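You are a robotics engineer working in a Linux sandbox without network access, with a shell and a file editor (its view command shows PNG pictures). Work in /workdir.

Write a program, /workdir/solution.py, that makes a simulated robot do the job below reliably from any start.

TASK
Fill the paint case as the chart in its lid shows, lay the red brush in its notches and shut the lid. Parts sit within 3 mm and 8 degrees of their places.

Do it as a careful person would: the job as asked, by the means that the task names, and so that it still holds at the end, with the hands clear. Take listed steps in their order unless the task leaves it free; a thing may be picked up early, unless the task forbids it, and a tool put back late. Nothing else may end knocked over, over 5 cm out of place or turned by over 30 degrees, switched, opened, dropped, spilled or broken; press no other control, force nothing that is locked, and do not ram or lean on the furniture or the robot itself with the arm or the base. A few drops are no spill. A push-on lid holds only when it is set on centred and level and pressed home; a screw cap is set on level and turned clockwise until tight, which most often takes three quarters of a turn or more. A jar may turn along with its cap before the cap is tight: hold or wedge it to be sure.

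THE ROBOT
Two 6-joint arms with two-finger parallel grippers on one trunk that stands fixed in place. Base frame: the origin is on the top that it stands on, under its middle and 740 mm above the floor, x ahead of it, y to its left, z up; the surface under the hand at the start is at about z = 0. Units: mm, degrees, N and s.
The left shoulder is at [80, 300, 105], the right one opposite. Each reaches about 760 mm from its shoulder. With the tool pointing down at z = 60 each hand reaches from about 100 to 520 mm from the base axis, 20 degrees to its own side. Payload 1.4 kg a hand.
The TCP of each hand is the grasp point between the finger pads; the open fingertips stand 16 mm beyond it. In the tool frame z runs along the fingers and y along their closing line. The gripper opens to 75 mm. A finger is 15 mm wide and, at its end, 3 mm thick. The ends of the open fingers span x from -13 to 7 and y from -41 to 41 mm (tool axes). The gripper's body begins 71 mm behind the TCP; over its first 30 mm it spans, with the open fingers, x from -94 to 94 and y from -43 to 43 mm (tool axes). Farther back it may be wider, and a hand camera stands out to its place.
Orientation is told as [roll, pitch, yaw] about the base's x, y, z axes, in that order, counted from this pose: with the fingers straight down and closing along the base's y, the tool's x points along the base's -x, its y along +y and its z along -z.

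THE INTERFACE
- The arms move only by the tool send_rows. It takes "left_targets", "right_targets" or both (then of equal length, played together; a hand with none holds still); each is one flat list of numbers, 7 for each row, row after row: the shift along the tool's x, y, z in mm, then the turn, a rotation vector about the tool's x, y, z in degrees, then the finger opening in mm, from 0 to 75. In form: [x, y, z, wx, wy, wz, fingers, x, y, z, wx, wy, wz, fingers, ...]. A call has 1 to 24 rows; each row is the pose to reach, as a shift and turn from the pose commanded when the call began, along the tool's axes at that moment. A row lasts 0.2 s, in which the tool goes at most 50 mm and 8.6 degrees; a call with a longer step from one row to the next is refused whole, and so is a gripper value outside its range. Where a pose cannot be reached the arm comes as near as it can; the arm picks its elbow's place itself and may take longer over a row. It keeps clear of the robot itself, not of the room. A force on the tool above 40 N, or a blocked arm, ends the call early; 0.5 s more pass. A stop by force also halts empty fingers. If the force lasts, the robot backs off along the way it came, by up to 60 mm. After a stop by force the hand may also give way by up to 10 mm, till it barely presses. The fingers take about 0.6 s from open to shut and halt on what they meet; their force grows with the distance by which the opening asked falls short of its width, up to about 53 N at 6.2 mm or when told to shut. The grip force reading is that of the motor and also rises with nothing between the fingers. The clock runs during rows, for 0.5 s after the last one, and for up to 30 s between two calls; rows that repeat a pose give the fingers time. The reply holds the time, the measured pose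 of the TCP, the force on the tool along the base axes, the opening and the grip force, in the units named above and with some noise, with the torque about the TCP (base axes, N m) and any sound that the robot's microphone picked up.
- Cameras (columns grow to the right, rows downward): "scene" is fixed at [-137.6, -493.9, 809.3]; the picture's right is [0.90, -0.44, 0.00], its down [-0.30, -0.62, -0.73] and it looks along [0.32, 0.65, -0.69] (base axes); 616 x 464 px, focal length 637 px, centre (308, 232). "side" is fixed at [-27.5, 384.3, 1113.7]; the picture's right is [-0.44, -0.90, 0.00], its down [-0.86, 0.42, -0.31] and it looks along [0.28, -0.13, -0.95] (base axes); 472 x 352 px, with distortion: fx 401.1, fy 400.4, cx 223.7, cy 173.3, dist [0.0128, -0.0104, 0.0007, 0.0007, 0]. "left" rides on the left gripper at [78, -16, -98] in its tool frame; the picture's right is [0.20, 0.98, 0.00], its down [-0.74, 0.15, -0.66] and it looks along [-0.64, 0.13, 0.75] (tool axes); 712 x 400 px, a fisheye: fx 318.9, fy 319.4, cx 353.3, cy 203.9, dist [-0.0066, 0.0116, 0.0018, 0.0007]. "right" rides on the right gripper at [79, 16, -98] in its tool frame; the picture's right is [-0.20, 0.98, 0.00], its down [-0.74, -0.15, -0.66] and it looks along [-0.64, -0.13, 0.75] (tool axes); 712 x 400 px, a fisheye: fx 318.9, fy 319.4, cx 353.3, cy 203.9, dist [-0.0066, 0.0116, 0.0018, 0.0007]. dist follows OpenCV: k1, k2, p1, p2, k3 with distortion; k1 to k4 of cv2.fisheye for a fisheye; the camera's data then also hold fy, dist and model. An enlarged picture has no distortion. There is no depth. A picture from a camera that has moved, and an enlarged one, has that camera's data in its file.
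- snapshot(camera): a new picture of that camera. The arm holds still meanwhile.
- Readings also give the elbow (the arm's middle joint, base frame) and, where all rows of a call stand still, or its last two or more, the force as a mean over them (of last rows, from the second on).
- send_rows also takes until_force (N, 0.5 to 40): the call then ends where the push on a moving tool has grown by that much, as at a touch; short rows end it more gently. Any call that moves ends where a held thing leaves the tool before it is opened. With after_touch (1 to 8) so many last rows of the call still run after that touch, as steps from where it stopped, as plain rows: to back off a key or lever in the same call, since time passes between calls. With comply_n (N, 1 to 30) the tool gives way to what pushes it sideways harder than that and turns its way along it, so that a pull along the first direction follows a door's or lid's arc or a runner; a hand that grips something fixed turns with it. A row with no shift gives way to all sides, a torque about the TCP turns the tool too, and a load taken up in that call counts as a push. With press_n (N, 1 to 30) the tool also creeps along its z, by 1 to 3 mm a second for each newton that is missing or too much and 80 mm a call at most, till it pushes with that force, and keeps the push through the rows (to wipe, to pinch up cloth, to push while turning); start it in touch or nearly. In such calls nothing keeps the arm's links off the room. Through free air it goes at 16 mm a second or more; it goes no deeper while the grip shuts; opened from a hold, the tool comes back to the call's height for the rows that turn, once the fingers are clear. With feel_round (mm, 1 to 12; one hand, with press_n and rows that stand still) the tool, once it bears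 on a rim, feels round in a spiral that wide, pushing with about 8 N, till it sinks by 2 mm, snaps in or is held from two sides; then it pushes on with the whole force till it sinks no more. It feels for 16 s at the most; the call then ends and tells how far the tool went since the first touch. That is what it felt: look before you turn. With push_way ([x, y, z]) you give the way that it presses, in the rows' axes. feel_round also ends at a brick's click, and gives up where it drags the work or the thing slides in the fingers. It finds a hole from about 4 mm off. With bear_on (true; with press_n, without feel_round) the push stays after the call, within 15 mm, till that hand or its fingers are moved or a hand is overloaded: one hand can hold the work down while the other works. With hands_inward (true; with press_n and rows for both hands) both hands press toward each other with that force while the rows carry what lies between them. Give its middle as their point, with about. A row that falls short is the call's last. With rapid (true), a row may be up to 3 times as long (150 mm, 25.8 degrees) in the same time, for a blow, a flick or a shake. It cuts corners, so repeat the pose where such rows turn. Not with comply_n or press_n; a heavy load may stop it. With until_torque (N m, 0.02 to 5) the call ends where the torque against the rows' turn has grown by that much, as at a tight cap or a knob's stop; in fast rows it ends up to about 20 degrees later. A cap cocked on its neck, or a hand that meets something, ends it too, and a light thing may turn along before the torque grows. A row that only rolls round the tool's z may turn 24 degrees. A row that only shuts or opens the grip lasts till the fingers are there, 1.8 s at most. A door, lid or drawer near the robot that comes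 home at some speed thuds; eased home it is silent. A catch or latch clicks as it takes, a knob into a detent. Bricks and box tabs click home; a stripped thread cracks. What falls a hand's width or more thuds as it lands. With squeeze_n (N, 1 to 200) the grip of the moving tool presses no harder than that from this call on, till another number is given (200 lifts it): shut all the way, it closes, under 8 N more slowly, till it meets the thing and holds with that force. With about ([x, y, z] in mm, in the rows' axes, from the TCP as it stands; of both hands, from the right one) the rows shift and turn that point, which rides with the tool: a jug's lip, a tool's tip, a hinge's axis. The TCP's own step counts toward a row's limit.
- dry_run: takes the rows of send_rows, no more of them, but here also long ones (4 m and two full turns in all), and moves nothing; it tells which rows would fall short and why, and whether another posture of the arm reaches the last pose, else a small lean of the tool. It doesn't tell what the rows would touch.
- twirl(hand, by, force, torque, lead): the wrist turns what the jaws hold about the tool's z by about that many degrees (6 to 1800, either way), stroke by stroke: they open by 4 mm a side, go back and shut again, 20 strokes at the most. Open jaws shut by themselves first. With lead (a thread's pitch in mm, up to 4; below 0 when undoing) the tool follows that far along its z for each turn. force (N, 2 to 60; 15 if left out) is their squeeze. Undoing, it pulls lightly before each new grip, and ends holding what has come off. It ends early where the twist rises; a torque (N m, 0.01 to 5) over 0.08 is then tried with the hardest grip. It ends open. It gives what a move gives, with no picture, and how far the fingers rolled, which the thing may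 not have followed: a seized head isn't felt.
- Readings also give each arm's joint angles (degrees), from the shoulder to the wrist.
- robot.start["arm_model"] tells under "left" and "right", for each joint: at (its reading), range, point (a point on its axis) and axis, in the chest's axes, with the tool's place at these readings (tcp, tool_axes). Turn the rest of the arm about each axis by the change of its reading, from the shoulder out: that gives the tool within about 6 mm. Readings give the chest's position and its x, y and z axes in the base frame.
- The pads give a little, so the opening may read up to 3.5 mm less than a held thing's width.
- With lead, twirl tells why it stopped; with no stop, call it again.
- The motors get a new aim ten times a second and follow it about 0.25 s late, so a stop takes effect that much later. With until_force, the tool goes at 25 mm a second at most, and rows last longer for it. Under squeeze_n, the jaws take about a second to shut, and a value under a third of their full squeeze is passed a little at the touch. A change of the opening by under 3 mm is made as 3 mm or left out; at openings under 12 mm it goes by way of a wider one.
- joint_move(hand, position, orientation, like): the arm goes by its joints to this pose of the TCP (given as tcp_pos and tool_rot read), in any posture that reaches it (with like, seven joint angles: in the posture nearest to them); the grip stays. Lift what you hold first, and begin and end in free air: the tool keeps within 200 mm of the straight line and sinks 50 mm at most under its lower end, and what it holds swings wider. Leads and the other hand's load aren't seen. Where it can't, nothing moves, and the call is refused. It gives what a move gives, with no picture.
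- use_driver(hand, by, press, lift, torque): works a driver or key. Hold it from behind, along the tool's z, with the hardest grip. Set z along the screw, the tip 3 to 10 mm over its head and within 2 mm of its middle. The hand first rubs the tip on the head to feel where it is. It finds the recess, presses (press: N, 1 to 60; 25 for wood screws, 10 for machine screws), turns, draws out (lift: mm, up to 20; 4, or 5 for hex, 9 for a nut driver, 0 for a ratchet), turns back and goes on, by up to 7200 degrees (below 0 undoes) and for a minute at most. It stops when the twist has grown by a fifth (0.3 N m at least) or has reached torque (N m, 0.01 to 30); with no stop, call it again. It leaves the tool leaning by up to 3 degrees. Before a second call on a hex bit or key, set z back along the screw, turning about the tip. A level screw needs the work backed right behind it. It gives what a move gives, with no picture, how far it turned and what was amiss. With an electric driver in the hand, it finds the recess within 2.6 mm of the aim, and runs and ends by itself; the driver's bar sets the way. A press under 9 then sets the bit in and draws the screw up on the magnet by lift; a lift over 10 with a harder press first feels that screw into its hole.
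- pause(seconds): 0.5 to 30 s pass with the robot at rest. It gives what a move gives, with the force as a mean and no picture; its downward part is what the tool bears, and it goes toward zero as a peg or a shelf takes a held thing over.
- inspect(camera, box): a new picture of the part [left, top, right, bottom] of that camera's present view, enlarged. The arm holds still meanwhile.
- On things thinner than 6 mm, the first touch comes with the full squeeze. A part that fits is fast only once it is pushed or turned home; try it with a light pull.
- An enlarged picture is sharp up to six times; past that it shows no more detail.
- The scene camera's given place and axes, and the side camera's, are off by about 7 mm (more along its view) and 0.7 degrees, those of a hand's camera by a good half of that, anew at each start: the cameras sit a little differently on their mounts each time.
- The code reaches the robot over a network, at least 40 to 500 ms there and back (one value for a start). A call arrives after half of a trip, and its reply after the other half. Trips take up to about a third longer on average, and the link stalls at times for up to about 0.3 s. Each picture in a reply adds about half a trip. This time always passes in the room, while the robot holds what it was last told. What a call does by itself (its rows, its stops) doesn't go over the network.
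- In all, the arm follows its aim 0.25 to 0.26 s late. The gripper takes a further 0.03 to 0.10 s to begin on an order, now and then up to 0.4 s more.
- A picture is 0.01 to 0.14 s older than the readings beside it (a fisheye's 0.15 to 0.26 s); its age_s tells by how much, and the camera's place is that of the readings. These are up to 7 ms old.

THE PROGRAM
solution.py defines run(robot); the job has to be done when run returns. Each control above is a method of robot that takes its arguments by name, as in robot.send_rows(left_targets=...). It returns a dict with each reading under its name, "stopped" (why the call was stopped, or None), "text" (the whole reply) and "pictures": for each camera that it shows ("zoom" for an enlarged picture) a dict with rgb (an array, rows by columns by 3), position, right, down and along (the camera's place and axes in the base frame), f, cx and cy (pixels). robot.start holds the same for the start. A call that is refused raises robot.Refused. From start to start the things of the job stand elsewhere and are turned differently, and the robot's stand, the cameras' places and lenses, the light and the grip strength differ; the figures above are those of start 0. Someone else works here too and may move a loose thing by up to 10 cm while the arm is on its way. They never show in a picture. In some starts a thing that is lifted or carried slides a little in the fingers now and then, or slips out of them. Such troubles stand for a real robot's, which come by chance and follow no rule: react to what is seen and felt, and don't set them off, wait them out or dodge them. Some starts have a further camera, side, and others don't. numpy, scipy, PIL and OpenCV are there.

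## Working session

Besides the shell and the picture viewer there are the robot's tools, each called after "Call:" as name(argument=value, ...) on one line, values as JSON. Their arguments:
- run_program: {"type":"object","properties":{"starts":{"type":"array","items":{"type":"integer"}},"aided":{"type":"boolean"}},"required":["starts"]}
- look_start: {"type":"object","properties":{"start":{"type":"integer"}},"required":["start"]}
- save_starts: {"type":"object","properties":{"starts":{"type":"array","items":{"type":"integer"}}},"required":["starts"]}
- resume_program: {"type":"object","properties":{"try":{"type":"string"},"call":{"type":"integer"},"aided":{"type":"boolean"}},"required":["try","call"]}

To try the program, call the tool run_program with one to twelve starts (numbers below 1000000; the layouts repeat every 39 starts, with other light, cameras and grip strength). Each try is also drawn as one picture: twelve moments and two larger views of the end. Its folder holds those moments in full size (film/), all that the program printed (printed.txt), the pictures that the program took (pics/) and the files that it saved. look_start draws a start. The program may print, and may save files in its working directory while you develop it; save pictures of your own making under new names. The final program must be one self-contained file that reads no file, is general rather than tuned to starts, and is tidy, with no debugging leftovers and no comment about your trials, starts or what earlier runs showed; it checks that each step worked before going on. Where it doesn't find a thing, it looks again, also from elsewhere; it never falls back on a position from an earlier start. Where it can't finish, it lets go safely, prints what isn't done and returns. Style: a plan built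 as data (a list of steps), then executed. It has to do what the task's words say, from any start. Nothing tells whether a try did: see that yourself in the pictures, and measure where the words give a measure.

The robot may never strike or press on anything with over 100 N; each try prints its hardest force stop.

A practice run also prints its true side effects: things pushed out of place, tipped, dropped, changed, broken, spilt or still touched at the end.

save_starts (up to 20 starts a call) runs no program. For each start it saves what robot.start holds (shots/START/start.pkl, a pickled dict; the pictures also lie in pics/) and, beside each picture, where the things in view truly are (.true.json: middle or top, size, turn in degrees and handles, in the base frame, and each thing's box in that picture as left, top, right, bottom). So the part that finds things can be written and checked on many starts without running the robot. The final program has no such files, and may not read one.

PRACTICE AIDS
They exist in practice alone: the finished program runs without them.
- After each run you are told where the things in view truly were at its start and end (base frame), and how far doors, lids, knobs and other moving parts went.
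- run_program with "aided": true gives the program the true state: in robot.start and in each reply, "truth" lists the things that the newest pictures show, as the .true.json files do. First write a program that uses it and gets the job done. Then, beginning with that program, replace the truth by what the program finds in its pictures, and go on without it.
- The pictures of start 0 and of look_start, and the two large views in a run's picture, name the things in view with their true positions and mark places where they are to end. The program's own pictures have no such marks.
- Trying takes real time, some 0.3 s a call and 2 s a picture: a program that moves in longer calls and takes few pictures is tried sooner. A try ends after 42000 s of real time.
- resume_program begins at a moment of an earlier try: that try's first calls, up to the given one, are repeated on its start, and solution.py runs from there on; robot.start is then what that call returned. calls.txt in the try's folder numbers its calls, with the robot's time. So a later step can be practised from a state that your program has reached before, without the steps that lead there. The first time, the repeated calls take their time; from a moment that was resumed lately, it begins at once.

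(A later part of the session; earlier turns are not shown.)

View /workdir/runs/043_start269/film.png

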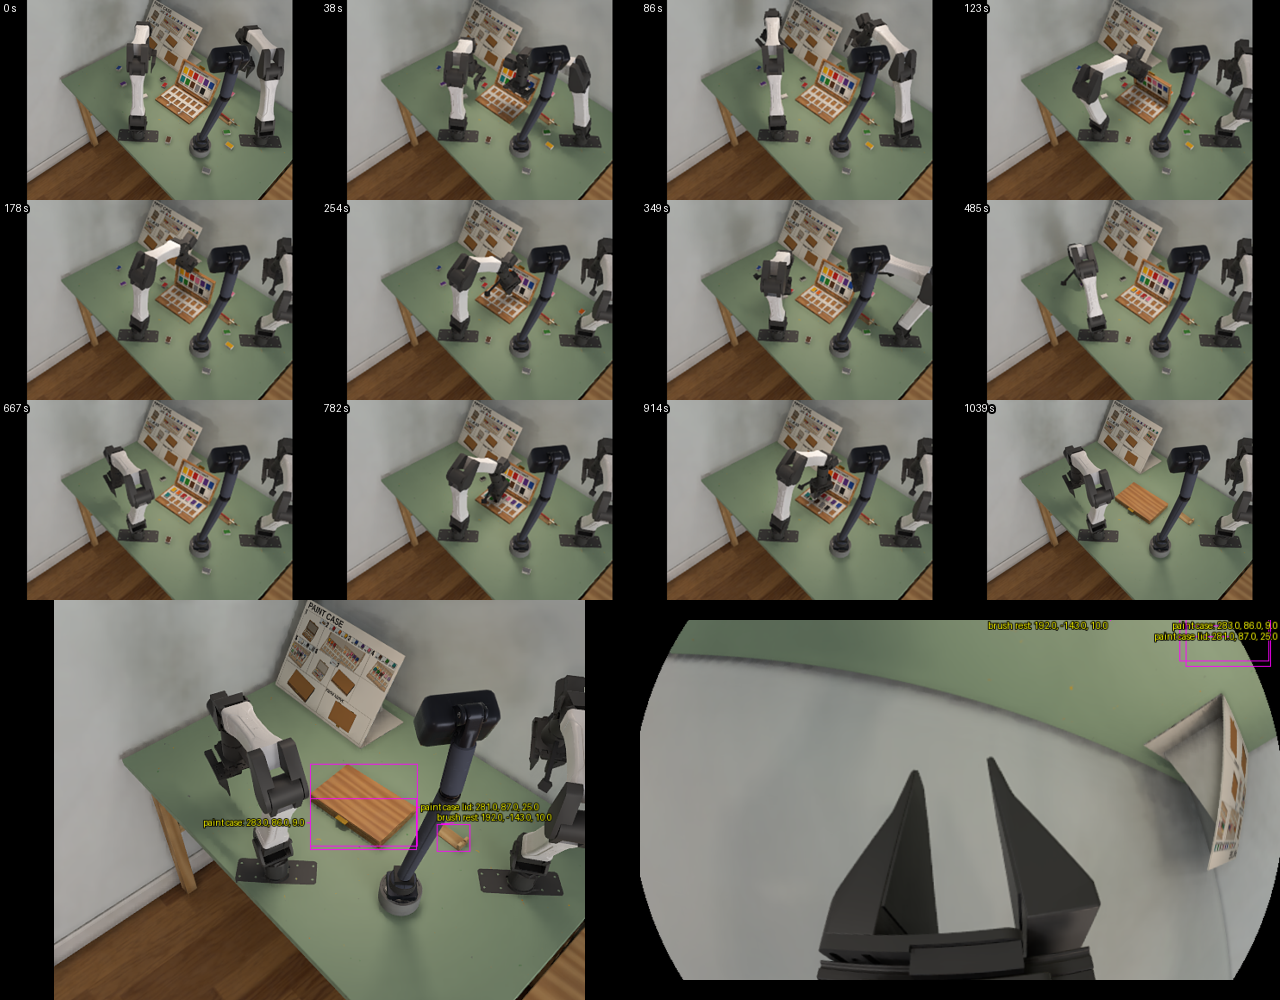

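```bash
cd /workdir; ls; wc -l src/*
```

```text
dev
pics
runs
shots
solution.py
src
start0
view
   347 src/10_geometry.py
   151 src/20_space.py
   289 src/30_picture.py
   151 src/40_models.py
    82 src/45_table.py
   283 src/47_find.py
   241 src/50_arm.py
   224 src/52_parts.py
   260 src/55_scene.py
   179 src/60_job.py
   485 src/62_carry.py
   187 src/64_lid.py
   317 src/70_survey.py
  3196 total
```

```bash
cd /workdir; cat src/55_scene.py
```

```text
# ---------------------------------------------------------------------------
# What is known of the things
# ---------------------------------------------------------------------------

UNLIKE, BOUNCE = 6.5, 220.0


class Scene:
    """The things on the table, kept up to date from each wide picture."""

    def __init__(self, trodden):
        self.table, self.trodden = Table(), trodden
        self.case, self.case_doubt, self.lid, self.seen_shut = None, np.inf, LID_OPEN, False
        self.swatches, self.way_round_known = [[] for _ in WELLS], 0.0
        self.pans, self.filled, self.fallen, self.missed = [], {}, None, None
        self.brush, self.rest, self.brush_height, self.brush_laid = None, None, REST_Z, False
        self.brush_aim, self.brush_drift = 0.0, 0.0

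    def lid_blocks(self):
        return [] if self.case is None else lid_blocks(self.case, self.lid)

    def lying(self):
        """The loose parts that no hand holds."""
        return [part for part in self.pans + [self.brush] if part and part.pose is not None]

    def in_case(self, pose):
        return self.case is not None and (np.abs(apply(inv(self.case), pose[:3, 3])[:2]) < CASE_HALF).all()

    def low_blocks(self, without=None):
        boxes = [part.block(part.pose) for part in self.lying() if part is not without]
        if self.case is not None:
            boxes += case_blocks(self.case) + notch_blocks(self.case)
            boxes += [pan_block(self.case @ SEATS[k]) for k in self.filled]
        return boxes + ([] if self.rest is None else rest_blocks(self.rest))

    def obstacles(self, without=None):
        """Till it is known where and which way round the case is, its lid may stand anywhere."""
        lid = self.lid_blocks() if self.way_round_known > 0.1 else [block(HERE, (170, -900, 0), (900, 900, 175))]
        return self.low_blocks(without) + lid + [self.table]

    def complete(self):
        return self.brush and len(self.assignment()) + len(self.filled) == len(WELLS)

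    def take_in(self, picture, arm=None):
        """Bring everything up to date from a wide picture. Gives the case's fit in it, or None."""
        case = self.track_case(picture, arm)
        self.track_pans(picture)
        self.track_brush(picture)
        self.table.add(picture, self.lid_blocks())
        self.update_table()
        return case

    def update_table(self):
        lid = [] if self.case is None else lid_blocks(self.case, LID_OPEN)[:1]
        self.table.update(self.low_blocks() + lid + self.trodden + FOOT_PLATES)

    def track_case(self, picture, arm):
        """Find the case in a picture, near where it was if that is known. Gives the fit or None."""
        if self.case is None:
            self.table.add(picture, [])
            places = Table.CELLS[::2, ::2][cv2.erode(np.uint8(~self.table.bare), disc(11))[::2, ::2] > 0]
            places = places[picture.shows(picture.pixels(places)) & (picture.sharpness(places) > 0.42)]
            places = places[(norm(places - (350, 0, 0)) < 420) & (places[:, 0] > 130)]
            guesses = level_frames(places, range(0, 360, 6))
            fit = find_case(picture, guesses, FINE_STAGES, self.filled, self.lid) if len(places) else None
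        elif self.lid == 0:
            fit = find_shut_case(picture, self.case)
            self.seen_shut |= fit is not None
            if fit is None and find_case(picture, self.case[None], NEAR_STAGES, self.filled, LID_OPEN):
                self.lid = LID_OPEN
            return fit
        else:
            fit = self.refind_case(picture)
        if fit is None:
            return None
        if self.way_round_known < 0.5:
            fit = self.right_way_round(picture, fit)
        if arm:
            arm.learn(picture, fit, is_case=True)
        doubt = picture.doubt(fit.pose[:3, 3])
        trust, slack = (8, 1.5 * doubt) if arm else (0, 25 + doubt)
        if self.case is None or doubt < self.case_doubt + trust or norm(fit.pose[:2, 3] - self.case[:2, 3]) > slack:
            self.place_case(arm.reckoning.case if arm else fit.pose, doubt)
        for k, readings in enumerate(self.swatches if self.lid == LID_OPEN else []):
            colour = swatch_colour(picture, fit.pose, k)
            if colour is not None:
                readings.append((picture.sharpness(fit.pose[:3, 3]), colour))
        return fit

    def right_way_round(self, picture, fit):
        """The wells look alike from both sides. Of a fit and its turned twin, give the one that all pictures favour."""
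        twin = find_case(picture, (fit.pose @ CASE_TWIN)[None], NEAR_STAGES, self.filled, self.lid)
        own, rival = fit.merit, max(twin.merit if twin else 0, 0.6 * fit.merit)
        self.way_round_known += (own - rival) / max(own + rival, 500)
        if self.way_round_known >= 0:
            return fit
        self.swatches, self.way_round_known, self.case_doubt = [[] for _ in WELLS], -self.way_round_known, np.inf
        return twin

    def place_case(self, pose, doubt):
        """Parts that lie in the case go along with it; no pan can stand on the table there."""
        case = level(pose)
        for part in self.lying():
            if self.in_case(part.pose):
                part.pose = case @ inv(self.case) @ part.pose
        self.case, self.case_doubt = case, doubt
        self.pans = [pan for pan in self.pans if not (pan.stands and self.in_case(pan.pose))]

    def take_up(self, part):
        part.pose = None
        self.brush_height = BRUSH_RADIUS if part is self.brush else self.brush_height

    def seat(self, pan, well):
        self.pans = [loose for loose in self.pans if loose is not pan]
        self.filled[well], self.missed = pan, None if self.missed is pan else self.missed

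    def unseat(self, well, pose):
        """Count a well's pan as loose again; pose is in the case's frame."""
        self.pans.append(self.filled.pop(well))
        self.pans[-1].pose, self.pans[-1].doubt = self.case @ pose, 15.0

    def lose(self, part, pose):
        """Count a part as fallen near this pose, so that it is looked for."""
        self.pans = [pan for pan in self.pans if pan is not part]
        self.brush = None if part is self.brush else self.brush
        self.fallen, part.pose = part, pose
        self.table.unseen[norm(Table.CELLS[..., :2] - pose[:2, 3]) < 90] = 1.0

    def near_fall(self, point):
        return isinstance(self.fallen, Pan) and norm(point[:2] - self.fallen.pose[:2, 3]) < BOUNCE

    def track_fallen_pan(self, picture, least):
        """Take the fallen pan back if the picture shows it with so high a rating."""
        known = [pan.pose for pan in self.pans if pan.pose is not None] + list(self.case @ SEATS[list(self.filled)])
        middles = apply(np.reshape(known, (-1, 4, 4)), [PAN_MIDDLE]).reshape(-1, 3)
        eye, pan = picture.pose[:3, 3], self.fallen

        def support(point):
            if self.near_fall(point) and in_sight(point, eye, self.lid_blocks()):
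                return TRAY_Z if self.in_case(shift(*point)) else 0.0
            return None

        for rating, fit in find_fallen_pans(picture, support, pan.colour):
            pose = self.brought_to_rest(fit.pose, eye)
            dbg('fallen? %.2f' % rating, short(fit.pose), short(pose)) if rating > least - 0.1 else None  #D
            if rating > least and pose is not None and (norm(middles - apply(pose, PAN_MIDDLE)) > 13).all() and (
                    not self.is_a_well(pose)):
                self.fallen, pan.pose, pan.doubt = None, pose, 15.0
                self.pans.append(pan)
                return

    def is_a_well(self, pose):
        """An empty well looks much like a pan that lies upside down."""
        off = inv(self.case @ SEATS) @ pose
        return (stance_of(pose) == UPSIDE_DOWN and abs(wrap(yaw_of(off[0]), 180)) < 6
                and norm(off[:, :2, 3]).min() < 12)

    def brought_to_rest(self, pose, eye):
        """A pan's frame, moved along the line of sight to where it lies on something; None if that is far off."""
        poses = frame(p=np.arange(-14, 23)[:, None] * unit(pose[:3, 3] - eye)) @ pose
        points = apply(poses, grid(*np.linspace(-0.4, 0.4, 5) * PAN[:, None]) + PAN_MIDDLE)
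        boxes = case_blocks(self.case) + notch_blocks(self.case) + ([] if self.rest is None else rest_blocks(self.rest))
        boxes += [pan_block(self.case @ SEATS[k]) for k in self.filled]
        sunk = np.min([points[..., 2]] + [box.distance(points) for box in boxes], (0, 2)) < 1.5
        pose = poses[sunk.argmax()]
        if sunk[0] or not sunk.any():
            return None
        lying = Pan.on_table(pose)
        clear = min(box.distance(apply(lying, Pan.BALLS[:, :3])).min() for box in boxes) > 2
        return lying if clear else pose

    def refind_case(self, picture):
        """The row of wells also matches itself one well on, so only a very good fit is believed there."""
        tray = apply(self.case, grid(np.linspace(-110, 110, 7), (-60, -14, 42), (TRAY_Z,)))
        if (picture.shows(picture.pixels(tray)) & in_sight(tray, picture.pose[:3, 3], self.lid_blocks())).sum() < 4:
            return None
        near = find_case(picture, self.case[None], NEAR_STAGES, self.filled, self.lid)
        if near and near.share > 0.78 and not one_well_off(self.case, near):
            return near
        far = find_case(picture, self.case @ moves(120, 7, 30, 5), FINE_STAGES, self.filled, self.lid)
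        return best_fit(fit for fit in (near, far) if fit and (fit.share > 0.8 or not one_well_off(self.case, fit)))

    def track_pans(self, picture):
        """Merge the pans in a picture with the known ones; forget those in whose place it shows bare table."""
        places = Table.CELLS[40:-20, 30:-30].reshape(-1, 3)
        taken = [] if self.case is None else [block(self.case, (*np.negative(CASE_HALF), 0), (*CASE_HALF, 1), 8)]
        for box in taken + [pan_block(pan.pose, 14) for pan in self.pans if pan.pose is not None and not pan.stands]:
            places = places[box.distance(places) > 0]
        sightings, now = [], max((pan.seen for pan in self.pans), default=0) + 1
        for fit in find_pans(picture, places):
            colour, doubt = pan_colour(picture, fit.pose), picture.doubt(fit.pose[:3, 3])
            if colour is not None and doubt < 45 and not self.in_case(fit.pose):
                sightings.append(Pan(level(fit.pose), doubt, [(picture.sharpness(fit.pose[:3, 3]), colour)], now))
        lying = [pan for pan in self.pans if pan.stands]
        costs = np.array([[norm(new.pose[:2, 3] - old.pose[:2, 3]) / (12 + new.doubt + old.doubt)
                           + colour_gap(new.colour, old.colour) / 5 for old in lying] for new in sightings])
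        costs = np.minimum(costs.reshape(len(sightings), len(lying)), 1.4)
        pairs = [(sightings[i], lying[j]) for i, j in zip(*linear_sum_assignment(costs)) if costs[i, j] < 1.4]
        for new, old in pairs:
            old.readings, old.seen = old.readings + new.readings, now
            if new.doubt < old.doubt + 3 or norm(new.pose[:2, 3] - old.pose[:2, 3]) > 5 + new.doubt + old.doubt:
                old.pose, old.doubt = new.pose, new.doubt
        met = [pan for pair in pairs for pan in pair]
        self.pans = [pan for pan in self.pans if pan in met or pan not in lying or not self.gone(picture, pan)]
        self.pans += [pan for pan in sightings if pan not in met and not self.near_fall(pan.pose[:3, 3])]

    @staticmethod
    def gone(picture, part):
        """Whether the picture shows bare table all over where a part should be."""
        place = part.pose[:3, 3] * (1, 1, 0)
        reach = 1 + picture.doubt(place) / 2
        pixels = picture.pixels(place + grid((-reach, 0, reach), (-reach, 0, reach), (8,)))
        return (picture.sharpness(place) > 0.6 and picture.shows(pixels, 12).all()
                and picture.sample(pixels, picture.kinds[GREEN]).mean() > 0.85)

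    def track_brush(self, picture):
        """The brush is taken to lie on its rest till a hand has had it. In the case it shows well only close by."""
        known = self.brush
        if self.brush_laid or known and known.pose is None:
            return
        fit = find_brush(picture, self.brush_height)
        if fit is None or not self.in_case(fit.pose) and green_beside(picture, fit.pose) < 0.15:
            self.brush = None if known and self.gone(picture, known) else known
            return
        if known and self.in_case(known.pose) and self.in_case(fit.pose):
            return
        pose = picture.at_height(fit.pose, LAID_Z if self.in_case(fit.pose) else self.brush_height)
        doubt = picture.doubt(pose[:3, 3])
        whole = picture.shows(picture.pixels(apply(pose, [(x, 0, 0) for x in (-BRUSH_HALF, *FERRULE)]))).all()
        if known is None or norm(pose[:2, 3] - known.pose[:2, 3]) > (15 + 2 * doubt if whole else 70) or (
                whole and doubt < known.doubt + 3):
            self.brush = known or Brush(pose, doubt)
            self.fallen = None if isinstance(self.fallen, Brush) else self.fallen
            self.brush.pose, self.brush.doubt = pose, doubt
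            self.rest = level(pose) if pose[2, 3] == REST_Z else self.rest

    def assignment(self):
        """For each empty well whose colour has been found, the pan; of two alike, the one seen last."""
        wells = [k for k, readings in enumerate(self.swatches) if readings]
        if not wells or not self.pans:
            return {}
        chart = np.array([best_colour(self.swatches[k], 1.0) for k in wells])
        gaps = np.array([pan.unlike(chart) for pan in self.pans])
        fitting = (gaps < np.minimum(gaps.min(1, keepdims=True) + 2, UNLIKE)) & [k not in self.filled for k in wells]
        ages = np.array([[np.mean([pan.seen < mate.seen for mate in self.pans])] for pan in self.pans])
        pairs = zip(*linear_sum_assignment(np.where(fitting, gaps ** 2 + 12 * ages, UNLIKE ** 2 + 12)))
        return {wells[j]: self.pans[i] for i, j in pairs if fitting[i, j]}

    def hiding_places(self):
        """Points on the table where something may still lie unseen, each with how likely that is."""
        weight = self.table.unseen * ~self.table.under(self.low_blocks() + FOOT_PLATES, 10)
        weight = cv2.erode(weight, disc(2))[::4, ::4]
        places = Table.CELLS[::4, ::4] + (0, 0, 8)
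        middle = (330, 0, 0) if self.case is None else self.case[:3, 3]
        weight = weight * ramp(norm(places - middle), 620, 380)
        weight *= ramp(np.minimum(*(norm(places - arm_base(side)) for side in SIDE)), 760, 640)
        weight *= np.where(self.table.at(self.table.to_edge, places) > 0, 1.0, 0.15)
        return places[weight > 0.01], weight[weight > 0.01]
```

```bash
cd /workdir; cat src/60_job.py; cat src/20_space.py
```

```text
# ---------------------------------------------------------------------------
# Getting about and looking round
# ---------------------------------------------------------------------------

def other(side):
    return "right" if side == "left" else "left"


def shifted(before, after, period=360):
    return norm(before[:2, 3] - after[:2, 3]) > 16 or abs(wrap(yaw_of(before) - yaw_of(after), period)) > 9


def slanted(degrees, turn):
    """A direction so far off the upright, toward another side at each turn."""
    return rot(2, 137 * turn) @ rot(1, degrees) @ (0, 0, 1)


class Rig:
    """The two arms and the cameras in the scene."""

    def __init__(self, robot):
        self.robot, self.rng = robot, np.random.default_rng(0)
        self.reckoning = Reckoning()
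        self.arms = {side: Arm(robot, side, self.reckoning) for side in SIDE}
        self.scene = Scene([arm.shadow() for arm in self.arms.values()] + [block(HERE, (-50, -50, 0), (50, 50, 1))])
        self.fixed = {name: Picture(data) for name, data in robot.start["pictures"].items() if name not in SIDE}

    def space(self, arm, opening, without=None, other_at=None, loaded=True):
        """The room for an arm; other_at is a tool frame at which to imagine the other arm."""
        mate = self.arms[other(arm.side)]
        return Space(arm, self.scene.obstacles(without), opening, arm.load_balls() if loaded else None,
                     mate.balls(other_at))

    def travel(self, arm, goal, opening=None, wary=False):
        """Go to a tool frame by a clear way. If wary, stop short of it to see that the case has stayed put."""
        opening = arm.opening if opening is None else opening
        way = self.space(arm, arm.width if arm.load else max(opening, arm.opening)).way(arm.aim, goal, self.rng)
        if way is None:
            arm.spoilt.append(goal)
            raise Blocked(f"no clear way for the {arm.side} arm")
        pace = 2.0 if arm.load else 3.5
        far = np.flatnonzero(norm(way[:, :3, 3] - goal[:3, 3]) > 90)
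        if wary and len(far) > 3:
            arm.move(way[:far[-1] + 1], opening, pace)
            case, way = self.scene.case, way[far[-1] + 1:]
            self.glance(arm)
            if shifted(case, self.scene.case):
                raise Moved("the case")
        arm.move(way, opening, pace)

    def berth(self, arm):
        """A place near its own base where an arm is out of the way."""
        space = Space(arm, self.scene.obstacles(), OPEN)
        out = SIDE[arm.side]
        tools = space.tools([(bearing * out, radius, z, 0, pitch, 0) for bearing in (30, 10, -10, -30)
                             for radius in (190, 240) for z, pitch in ((130, -10), (205, -25))])
        return tools[np.argmax(np.minimum(space.gaps(tools), 20) - 0.1 * np.arange(len(tools)))]

    def go_to_berth(self, arm):
        berth = self.berth(arm)
        if norm(arm.aim[:3, 3] - berth[:3, 3]) > 10 or norm(to_vector(inv(arm.aim) @ berth)[3:]) > 5:
            self.travel(arm, berth)

    def park(self, arm):
        """Take an arm to its berth; if the other one is in the way, that goes to its own first."""
        mate = self.arms[other(arm.side)]
        try:
            self.go_to_berth(arm)
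        except Blocked:
            if mate.at_lid is not None:
                raise
            self.go_to_berth(mate)
            self.go_to_berth(arm)

    def hide_robot(self, picture, looking=None):
        for arm in self.arms.values():
            centres, radii = arm.balls()
            count = sum(map(len, LINK_BALLS[:2])) if arm is looking else len(radii)
            picture.hide_balls(centres[:count], np.maximum(radii[:count], 9))
        for post in POSTS:
            centres = line(post.a, post.b, 20)
            picture.hide_balls(centres, np.full(len(centres), post.radius))
        return picture

    def glance(self, arm):
        """Take in a wide picture from a hand's camera."""
        picture = self.hide_robot(arm.glance(), arm)
        if arm.load:
            arm.hide_load(picture, 6.0)
        return picture, self.scene.take_in(picture, arm)

    def zoom_fixed(self, name, middle, reach):
        """Take in a fixed camera's enlarged picture of a square on the table, if that is in its view."""
        lens = self.fixed[name]
        pixels = lens.pixels(middle + grid((-reach, reach), (-reach, reach), (0, 30)))
        low, high = np.clip(pixels.min(0), 0, lens.size), np.clip(pixels.max(0), 0, lens.size)
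        if (high - low).min() > 25 and np.abs(pixels).max() < 5000:
            zoom = self.robot.inspect(camera=name, box=np.r_[low, high].astype(int).tolist())["pictures"]["zoom"]
            self.scene.take_in(self.hide_robot(Picture(zoom, lens.gain)))

    def scan_fixed(self):
        """Go over the table with the fixed cameras wherever something may still be hiding."""
        table = self.scene.table
        for name, lens in self.fixed.items():
            picture = self.hide_robot(Picture(self.robot.snapshot(camera=name)["pictures"][name], lens.gain))
            self.scene.take_in(picture)
            tiles = list(grid((20, 290, 540), (-420, -140, 140, 420), (0,)))
            while tiles and not self.scene.complete():
                places, weights = self.scene.hiding_places()
                weights = (weights * picture.shows(picture.pixels(places)) * (table.at(table.to_edge, places) > 0)
                           * in_sight(places, picture.pose[:3, 3], self.scene.lid_blocks()))
                gains = [weights @ (np.abs(places - tile)[:, :2].max(1) < 150) for tile in tiles]
                if max(gains) < 1.0:
                    break
                self.zoom_fixed(name, tiles.pop(int(np.argmax(gains))), 175)

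    def view(self, places, weights, normal=(0, 0, 1), least=0.5, sides=tuple(SIDE), near=330, square=0.6, most=1.0):
        """Move a hand to where its camera sees most of the places, and take that in. Gives the arm, or None.

        A place counts in full from within `near`, if the line of sight's cosines to its normal and to the camera's axis
        are about as high as `square`, the first no higher than `most`.
        """
        if len(places) > 350:
            chosen = self.rng.choice(len(places), 350, p=weights / weights.sum())
            places, weights = places[chosen], np.full(350, weights.sum() / 350)
        offers = []
        for arm in (self.arms[side] for side in sides if not self.arms[side].load and self.arms[side].at_lid is None):
            space = self.space(arm, OPEN)
            options = self.rng.uniform((-130, 130, 70, -118, -60, -40), (130, 620, 330, 118, 15, 40), (4000, 6))
            options = options[space.room(space.tools(options)) > 8]
            cameras = space.tools(options) @ arm.mount
            way = cameras[:, None, :3, 3] - places
            facing = (unit(way) * normal).sum(-1)
            worth = (arm.lens.shows(arm.lens.project(apply(inv(cameras), places)), 30) * ramp(norm(way), 2 * near, near)
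                     * ramp(facing, square - 0.4, square) * ramp(facing, most + 0.1, most)
                     * ramp(-(unit(way) * cameras[:, None, :3, 2]).sum(-1), square - 0.5, square - 0.1)
                     * in_sight(places, cameras[:, None, :3, 3], self.scene.lid_blocks()[:1])) @ weights
            rating = worth / (1 + space.length(options, space.coordinates(arm.aim)) / 2500)
            best = np.argsort(-rating)[:200]
            best = best[(space.gaps(space.tools(options[best])) > 18) & (worth[best] > least)]
            offers += [(rating[k], arm, space, space.tools(options[k])) for k in best[:3]]
        for _, arm, space, tool in sorted(offers, key=lambda offer: -offer[0]):
            way = space.way(arm.aim, tool, self.rng)
            if way is not None:
                arm.move(way, OPEN, pace=3.5)
                self.glance(arm)
                return arm
        return None

    def look_where_it_fell(self):
        """Look closely, from one side after another, round the place where a part was lost."""
        scene = self.scene
        for n in range(7):
            if scene.fallen is None or scene.complete():
                break
            middle, steps = scene.fallen.pose[:3, 3] * (1, 1, 0), np.linspace(-1, 1, 5) * (50 + 15 * n)
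            arm = self.view(middle + grid(steps, steps, (15,)), np.ones(25), slanted(22, n), near=230, square=0.95)
            for half_width in (130, 200) if arm else ():
                if isinstance(scene.fallen, Pan):
                    picture = self.hide_robot(arm.look(middle, half_width), arm)
                    scene.track_fallen_pan(picture, max(0.78 - 0.06 * n, 0.52))
        scene.missed, scene.fallen = scene.fallen or scene.missed, None

    def look_again(self, found):
        """Search afresh for something that is not where it was."""
        scene = self.scene
        scene.table.unseen = np.maximum(scene.table.unseen, 0.15)
        self.scan_fixed()
        self.search(found, 8)
        if not found():
            scene.fallen, scene.missed = scene.missed, None
            self.look_where_it_fell()

    def search(self, found, views):
        for _ in range(views):
            if found() or not self.view(*self.scene.hiding_places()):
                break


class Space:
    """The room that one arm has among a set of obstacles, and ways through it."""

    LOW = 45.0
    TRAVEL_GAP = 12.0
    WEIGHTS = np.array([6.0, 1.0, 1.0, 2.0, 3.0, 3.0])

    def __init__(self, arm, obstacles, opening, load=None, other=None):
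        self.side, self.offsets, self.spoilt = arm.side, arm.offsets, arm.spoilt
        self.opening, self.load, self.other = opening, load, other
        self.low = [o for o in obstacles if o.top < self.LOW]
        self.tall = [o for o in obstacles if o.top >= self.LOW]

    def room(self, tools):
        """How many degrees the joints' readings keep from their limits."""
        return joint_room(joints_of(self.side, tools) - self.offsets)

    def lifted(self, tools, z):
        """Tool frames raised by z; where that would stretch the arm, they also come toward its base."""
        tools = shift(z=z) @ tools
        stretch = ramp((joints_of(self.side, tools) - self.offsets)[..., 2:3], 55, 35)
        tools[..., :3, 3] += min(z / 2, 16) * stretch * unit((arm_base(self.side) - tools[..., :3, 3]) * (1, 1, 0))
        return tools

    def gaps(self, tools):
        """Clearance (mm, 30 at most) for each tool frame; -99 where the joints don't reach."""
        tools = np.asarray(tools).reshape(-1, 4, 4)
        q = joints_of(self.side, tools)
        reached = joint_room(q - self.offsets) > 1.5
        result = np.full(len(tools), -99.0)
        if not reached.any():
            return result
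        centres, radii = arm_balls(self.side, q[reached], self.opening, self.load)
        lever = norm(centres - apply(tools[reached], [(0, 0, TIP_Z)]))
        radii = radii + 0.045 * np.clip(lever - 20, 0, 300)
        gap = np.minimum(centres[..., 2] - radii, 30.0)
        low = centres[..., 2] - radii < self.LOW + 30
        gap[low] = np.minimum(gap[low], self._distance(self.low, centres[low]) - radii[low])
        gap = np.minimum(gap, self._distance(self.tall + [POLE], centres) - radii)
        outer = len(LINK_BALLS[0]) + len(LINK_BALLS[1]) - 1
        to_trunk = self._distance(TRUNK, centres[:, outer:])
        close = (to_trunk - radii[:, outer:]).min(-1) < 30
        as_read = arm_balls(self.side, q[reached][close] - self.offsets, self.opening, self.load)[0]
        to_trunk[close] = np.minimum(to_trunk[close], self._distance(TRUNK, as_read[:, outer:]) - 3)
        gap[:, outer:] = np.minimum(gap[:, outer:], to_trunk - radii[:, outer:])
        if self.other is not None:
            near, sizes = self.other
            squared = (centres ** 2).sum(-1)[..., None] + (near ** 2).sum(-1) - 2 * centres @ near.T
            gap = np.minimum(gap, (np.sqrt(np.maximum(squared, 0)) - sizes).min(-1) - radii)
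        result[reached] = gap.min(-1)
        return result

    def dislike(self, tools):
        """How like each tool frame is to those at which something has gone wrong."""
        total = np.zeros(len(tools))
        for spoilt in self.spoilt:
            off = to_vector(inv(spoilt) @ tools)
            total += 6 * ramp(norm(off[:, :3]), 70, 40) * ramp(norm(off[:, 3:]), 35, 5)
        return total

    @staticmethod
    def _distance(obstacles, points):
        d = np.full(points.shape[:-1], 999.0)
        for o in obstacles:
            d = np.minimum(d, o.distance(points))
        return d

    def coordinates(self, tool):
        """Bearing, radius and height about the arm's base; heading off the bearing, pitch and lean."""
        x, y = tool[:2, 3] - arm_base(self.side)[:2]
        bearing = np.degrees(np.arctan2(y, x))
        lean, pitch, yaw = Rotation.from_matrix(tool[:3, :3] @ TOOL_DOWN).as_euler("xyz", degrees=True)
        return np.array([bearing, np.hypot(x, y), tool[2, 3], wrap(yaw - bearing), pitch, lean])

    def tools(self, c):
        c = np.asarray(c, float)
        bearing = np.radians(c[..., 0])
        x, y = arm_base(self.side)[:2]
        place = np.stack([x + c[..., 1] * np.cos(bearing), y + c[..., 1] * np.sin(bearing), c[..., 2]], -1)
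        return frame(rot(2, c[..., 0] + c[..., 3]) @ rot(1, c[..., 4]) @ rot(0, c[..., 5]) @ TOOL_DOWN, place)

    def length(self, a, b):
        return norm((b - a) * self.WEIGHTS)

    def steps(self, a, b, step=10.0):
        return np.linspace(a, b, int(self.length(a, b) / step) + 2)

    def way(self, start, goal, rng):
        """Tool frames of a clear way from start to goal, or None. A loaded hand stays level and low if it can."""
        ends = np.array([self.coordinates(start), self.coordinates(goal)])
        end_gaps = np.minimum(self.gaps(np.array([start, goal])), self.TRAVEL_GAP) - 1.0
        if end_gaps[1] < -8:
            return None

        def free(c):
            need = np.minimum(self.TRAVEL_GAP, (end_gaps + 0.06 * self.length(c[:, None], ends)).min(-1))
            if end_gaps[0] < -50:
                need = np.where(self.length(c, ends[0]) < 30, -100, np.maximum(need, 0))
            return self.gaps(self.tools(c)) >= need

        def clear(a, b):
            return free(self.steps(a, b)).all()

        corners = [ends[0], ends[1]] if clear(*ends) else self._search(ends, free, rng)
        if corners is None:
            return None
        for _ in range(30 if len(corners) > 2 else 0):
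            dense = np.vstack([self.steps(a, b, 30)[:-1] for a, b in zip(corners, corners[1:])] + [corners[-1]])
            owner = np.concatenate([[k] * (len(self.steps(a, b, 30)) - 1)
                                    for k, (a, b) in enumerate(zip(corners, corners[1:]))] + [[len(corners) - 1]])
            i, j = sorted(rng.integers(len(dense), size=2))
            if owner[j] > owner[i] and clear(dense[i], dense[j]):
                corners = corners[:owner[i] + 1] + [dense[i], dense[j]] + corners[owner[j] + 1:]
        return self.tools(np.vstack([self.steps(a, b, 15)[1:] for a, b in zip(corners, corners[1:])]))

    def _search(self, ends, free, rng):
        """Grow a tree from either end until the two meet."""
        trees = [[(ends[0], None)], [(ends[1], None)]]

        def grow(tree, target):
            k = int(np.argmin(self.length(np.array([c for c, _ in tree]), target)))
            steps = self.steps(tree[k][0], target)
            ok = free(steps)
            n = len(ok) if ok.all() else int(np.argmin(ok))
            for c in [*steps[6:n - 1:8], *(steps[n - 1:n] if n > 1 else [])]:
                tree.append((c, k))
                k = len(tree) - 1
            return k, ok.all()

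        def branch(tree, k):
            return [] if k is None else branch(tree, tree[k][1]) + [tree[k][0]]

        low, high = ends.min(0), ends.max(0)
        for attempt in range(400):
            width = min(1.0, 0.25 + attempt / 80)
            loose = width if self.load is None else min(1.0, attempt / 140)
            below = np.array([25, 60 + 200 * width, 0, 60 * width, 45 * loose, 30 * loose])
            above = np.array([25, 120 * width, 30 + 200 * (width if self.load is None else width ** 2),
                              60 * width, 15 * loose, 30 * loose])
            targets = rng.uniform(np.maximum(low - below, (-150, 110, 0, -125, -70, -70)), high + above, (12, 6))
            targets = targets[free(targets)]
            if len(targets):
                first = attempt % 2
                i, _ = grow(trees[first], targets[0])
                j, met = grow(trees[1 - first], trees[first][i][0])
                if met:
                    corners = branch(trees[first], i) + branch(trees[1 - first], j)[::-1]
                    return corners[::-1] if first else corners
        return None
```

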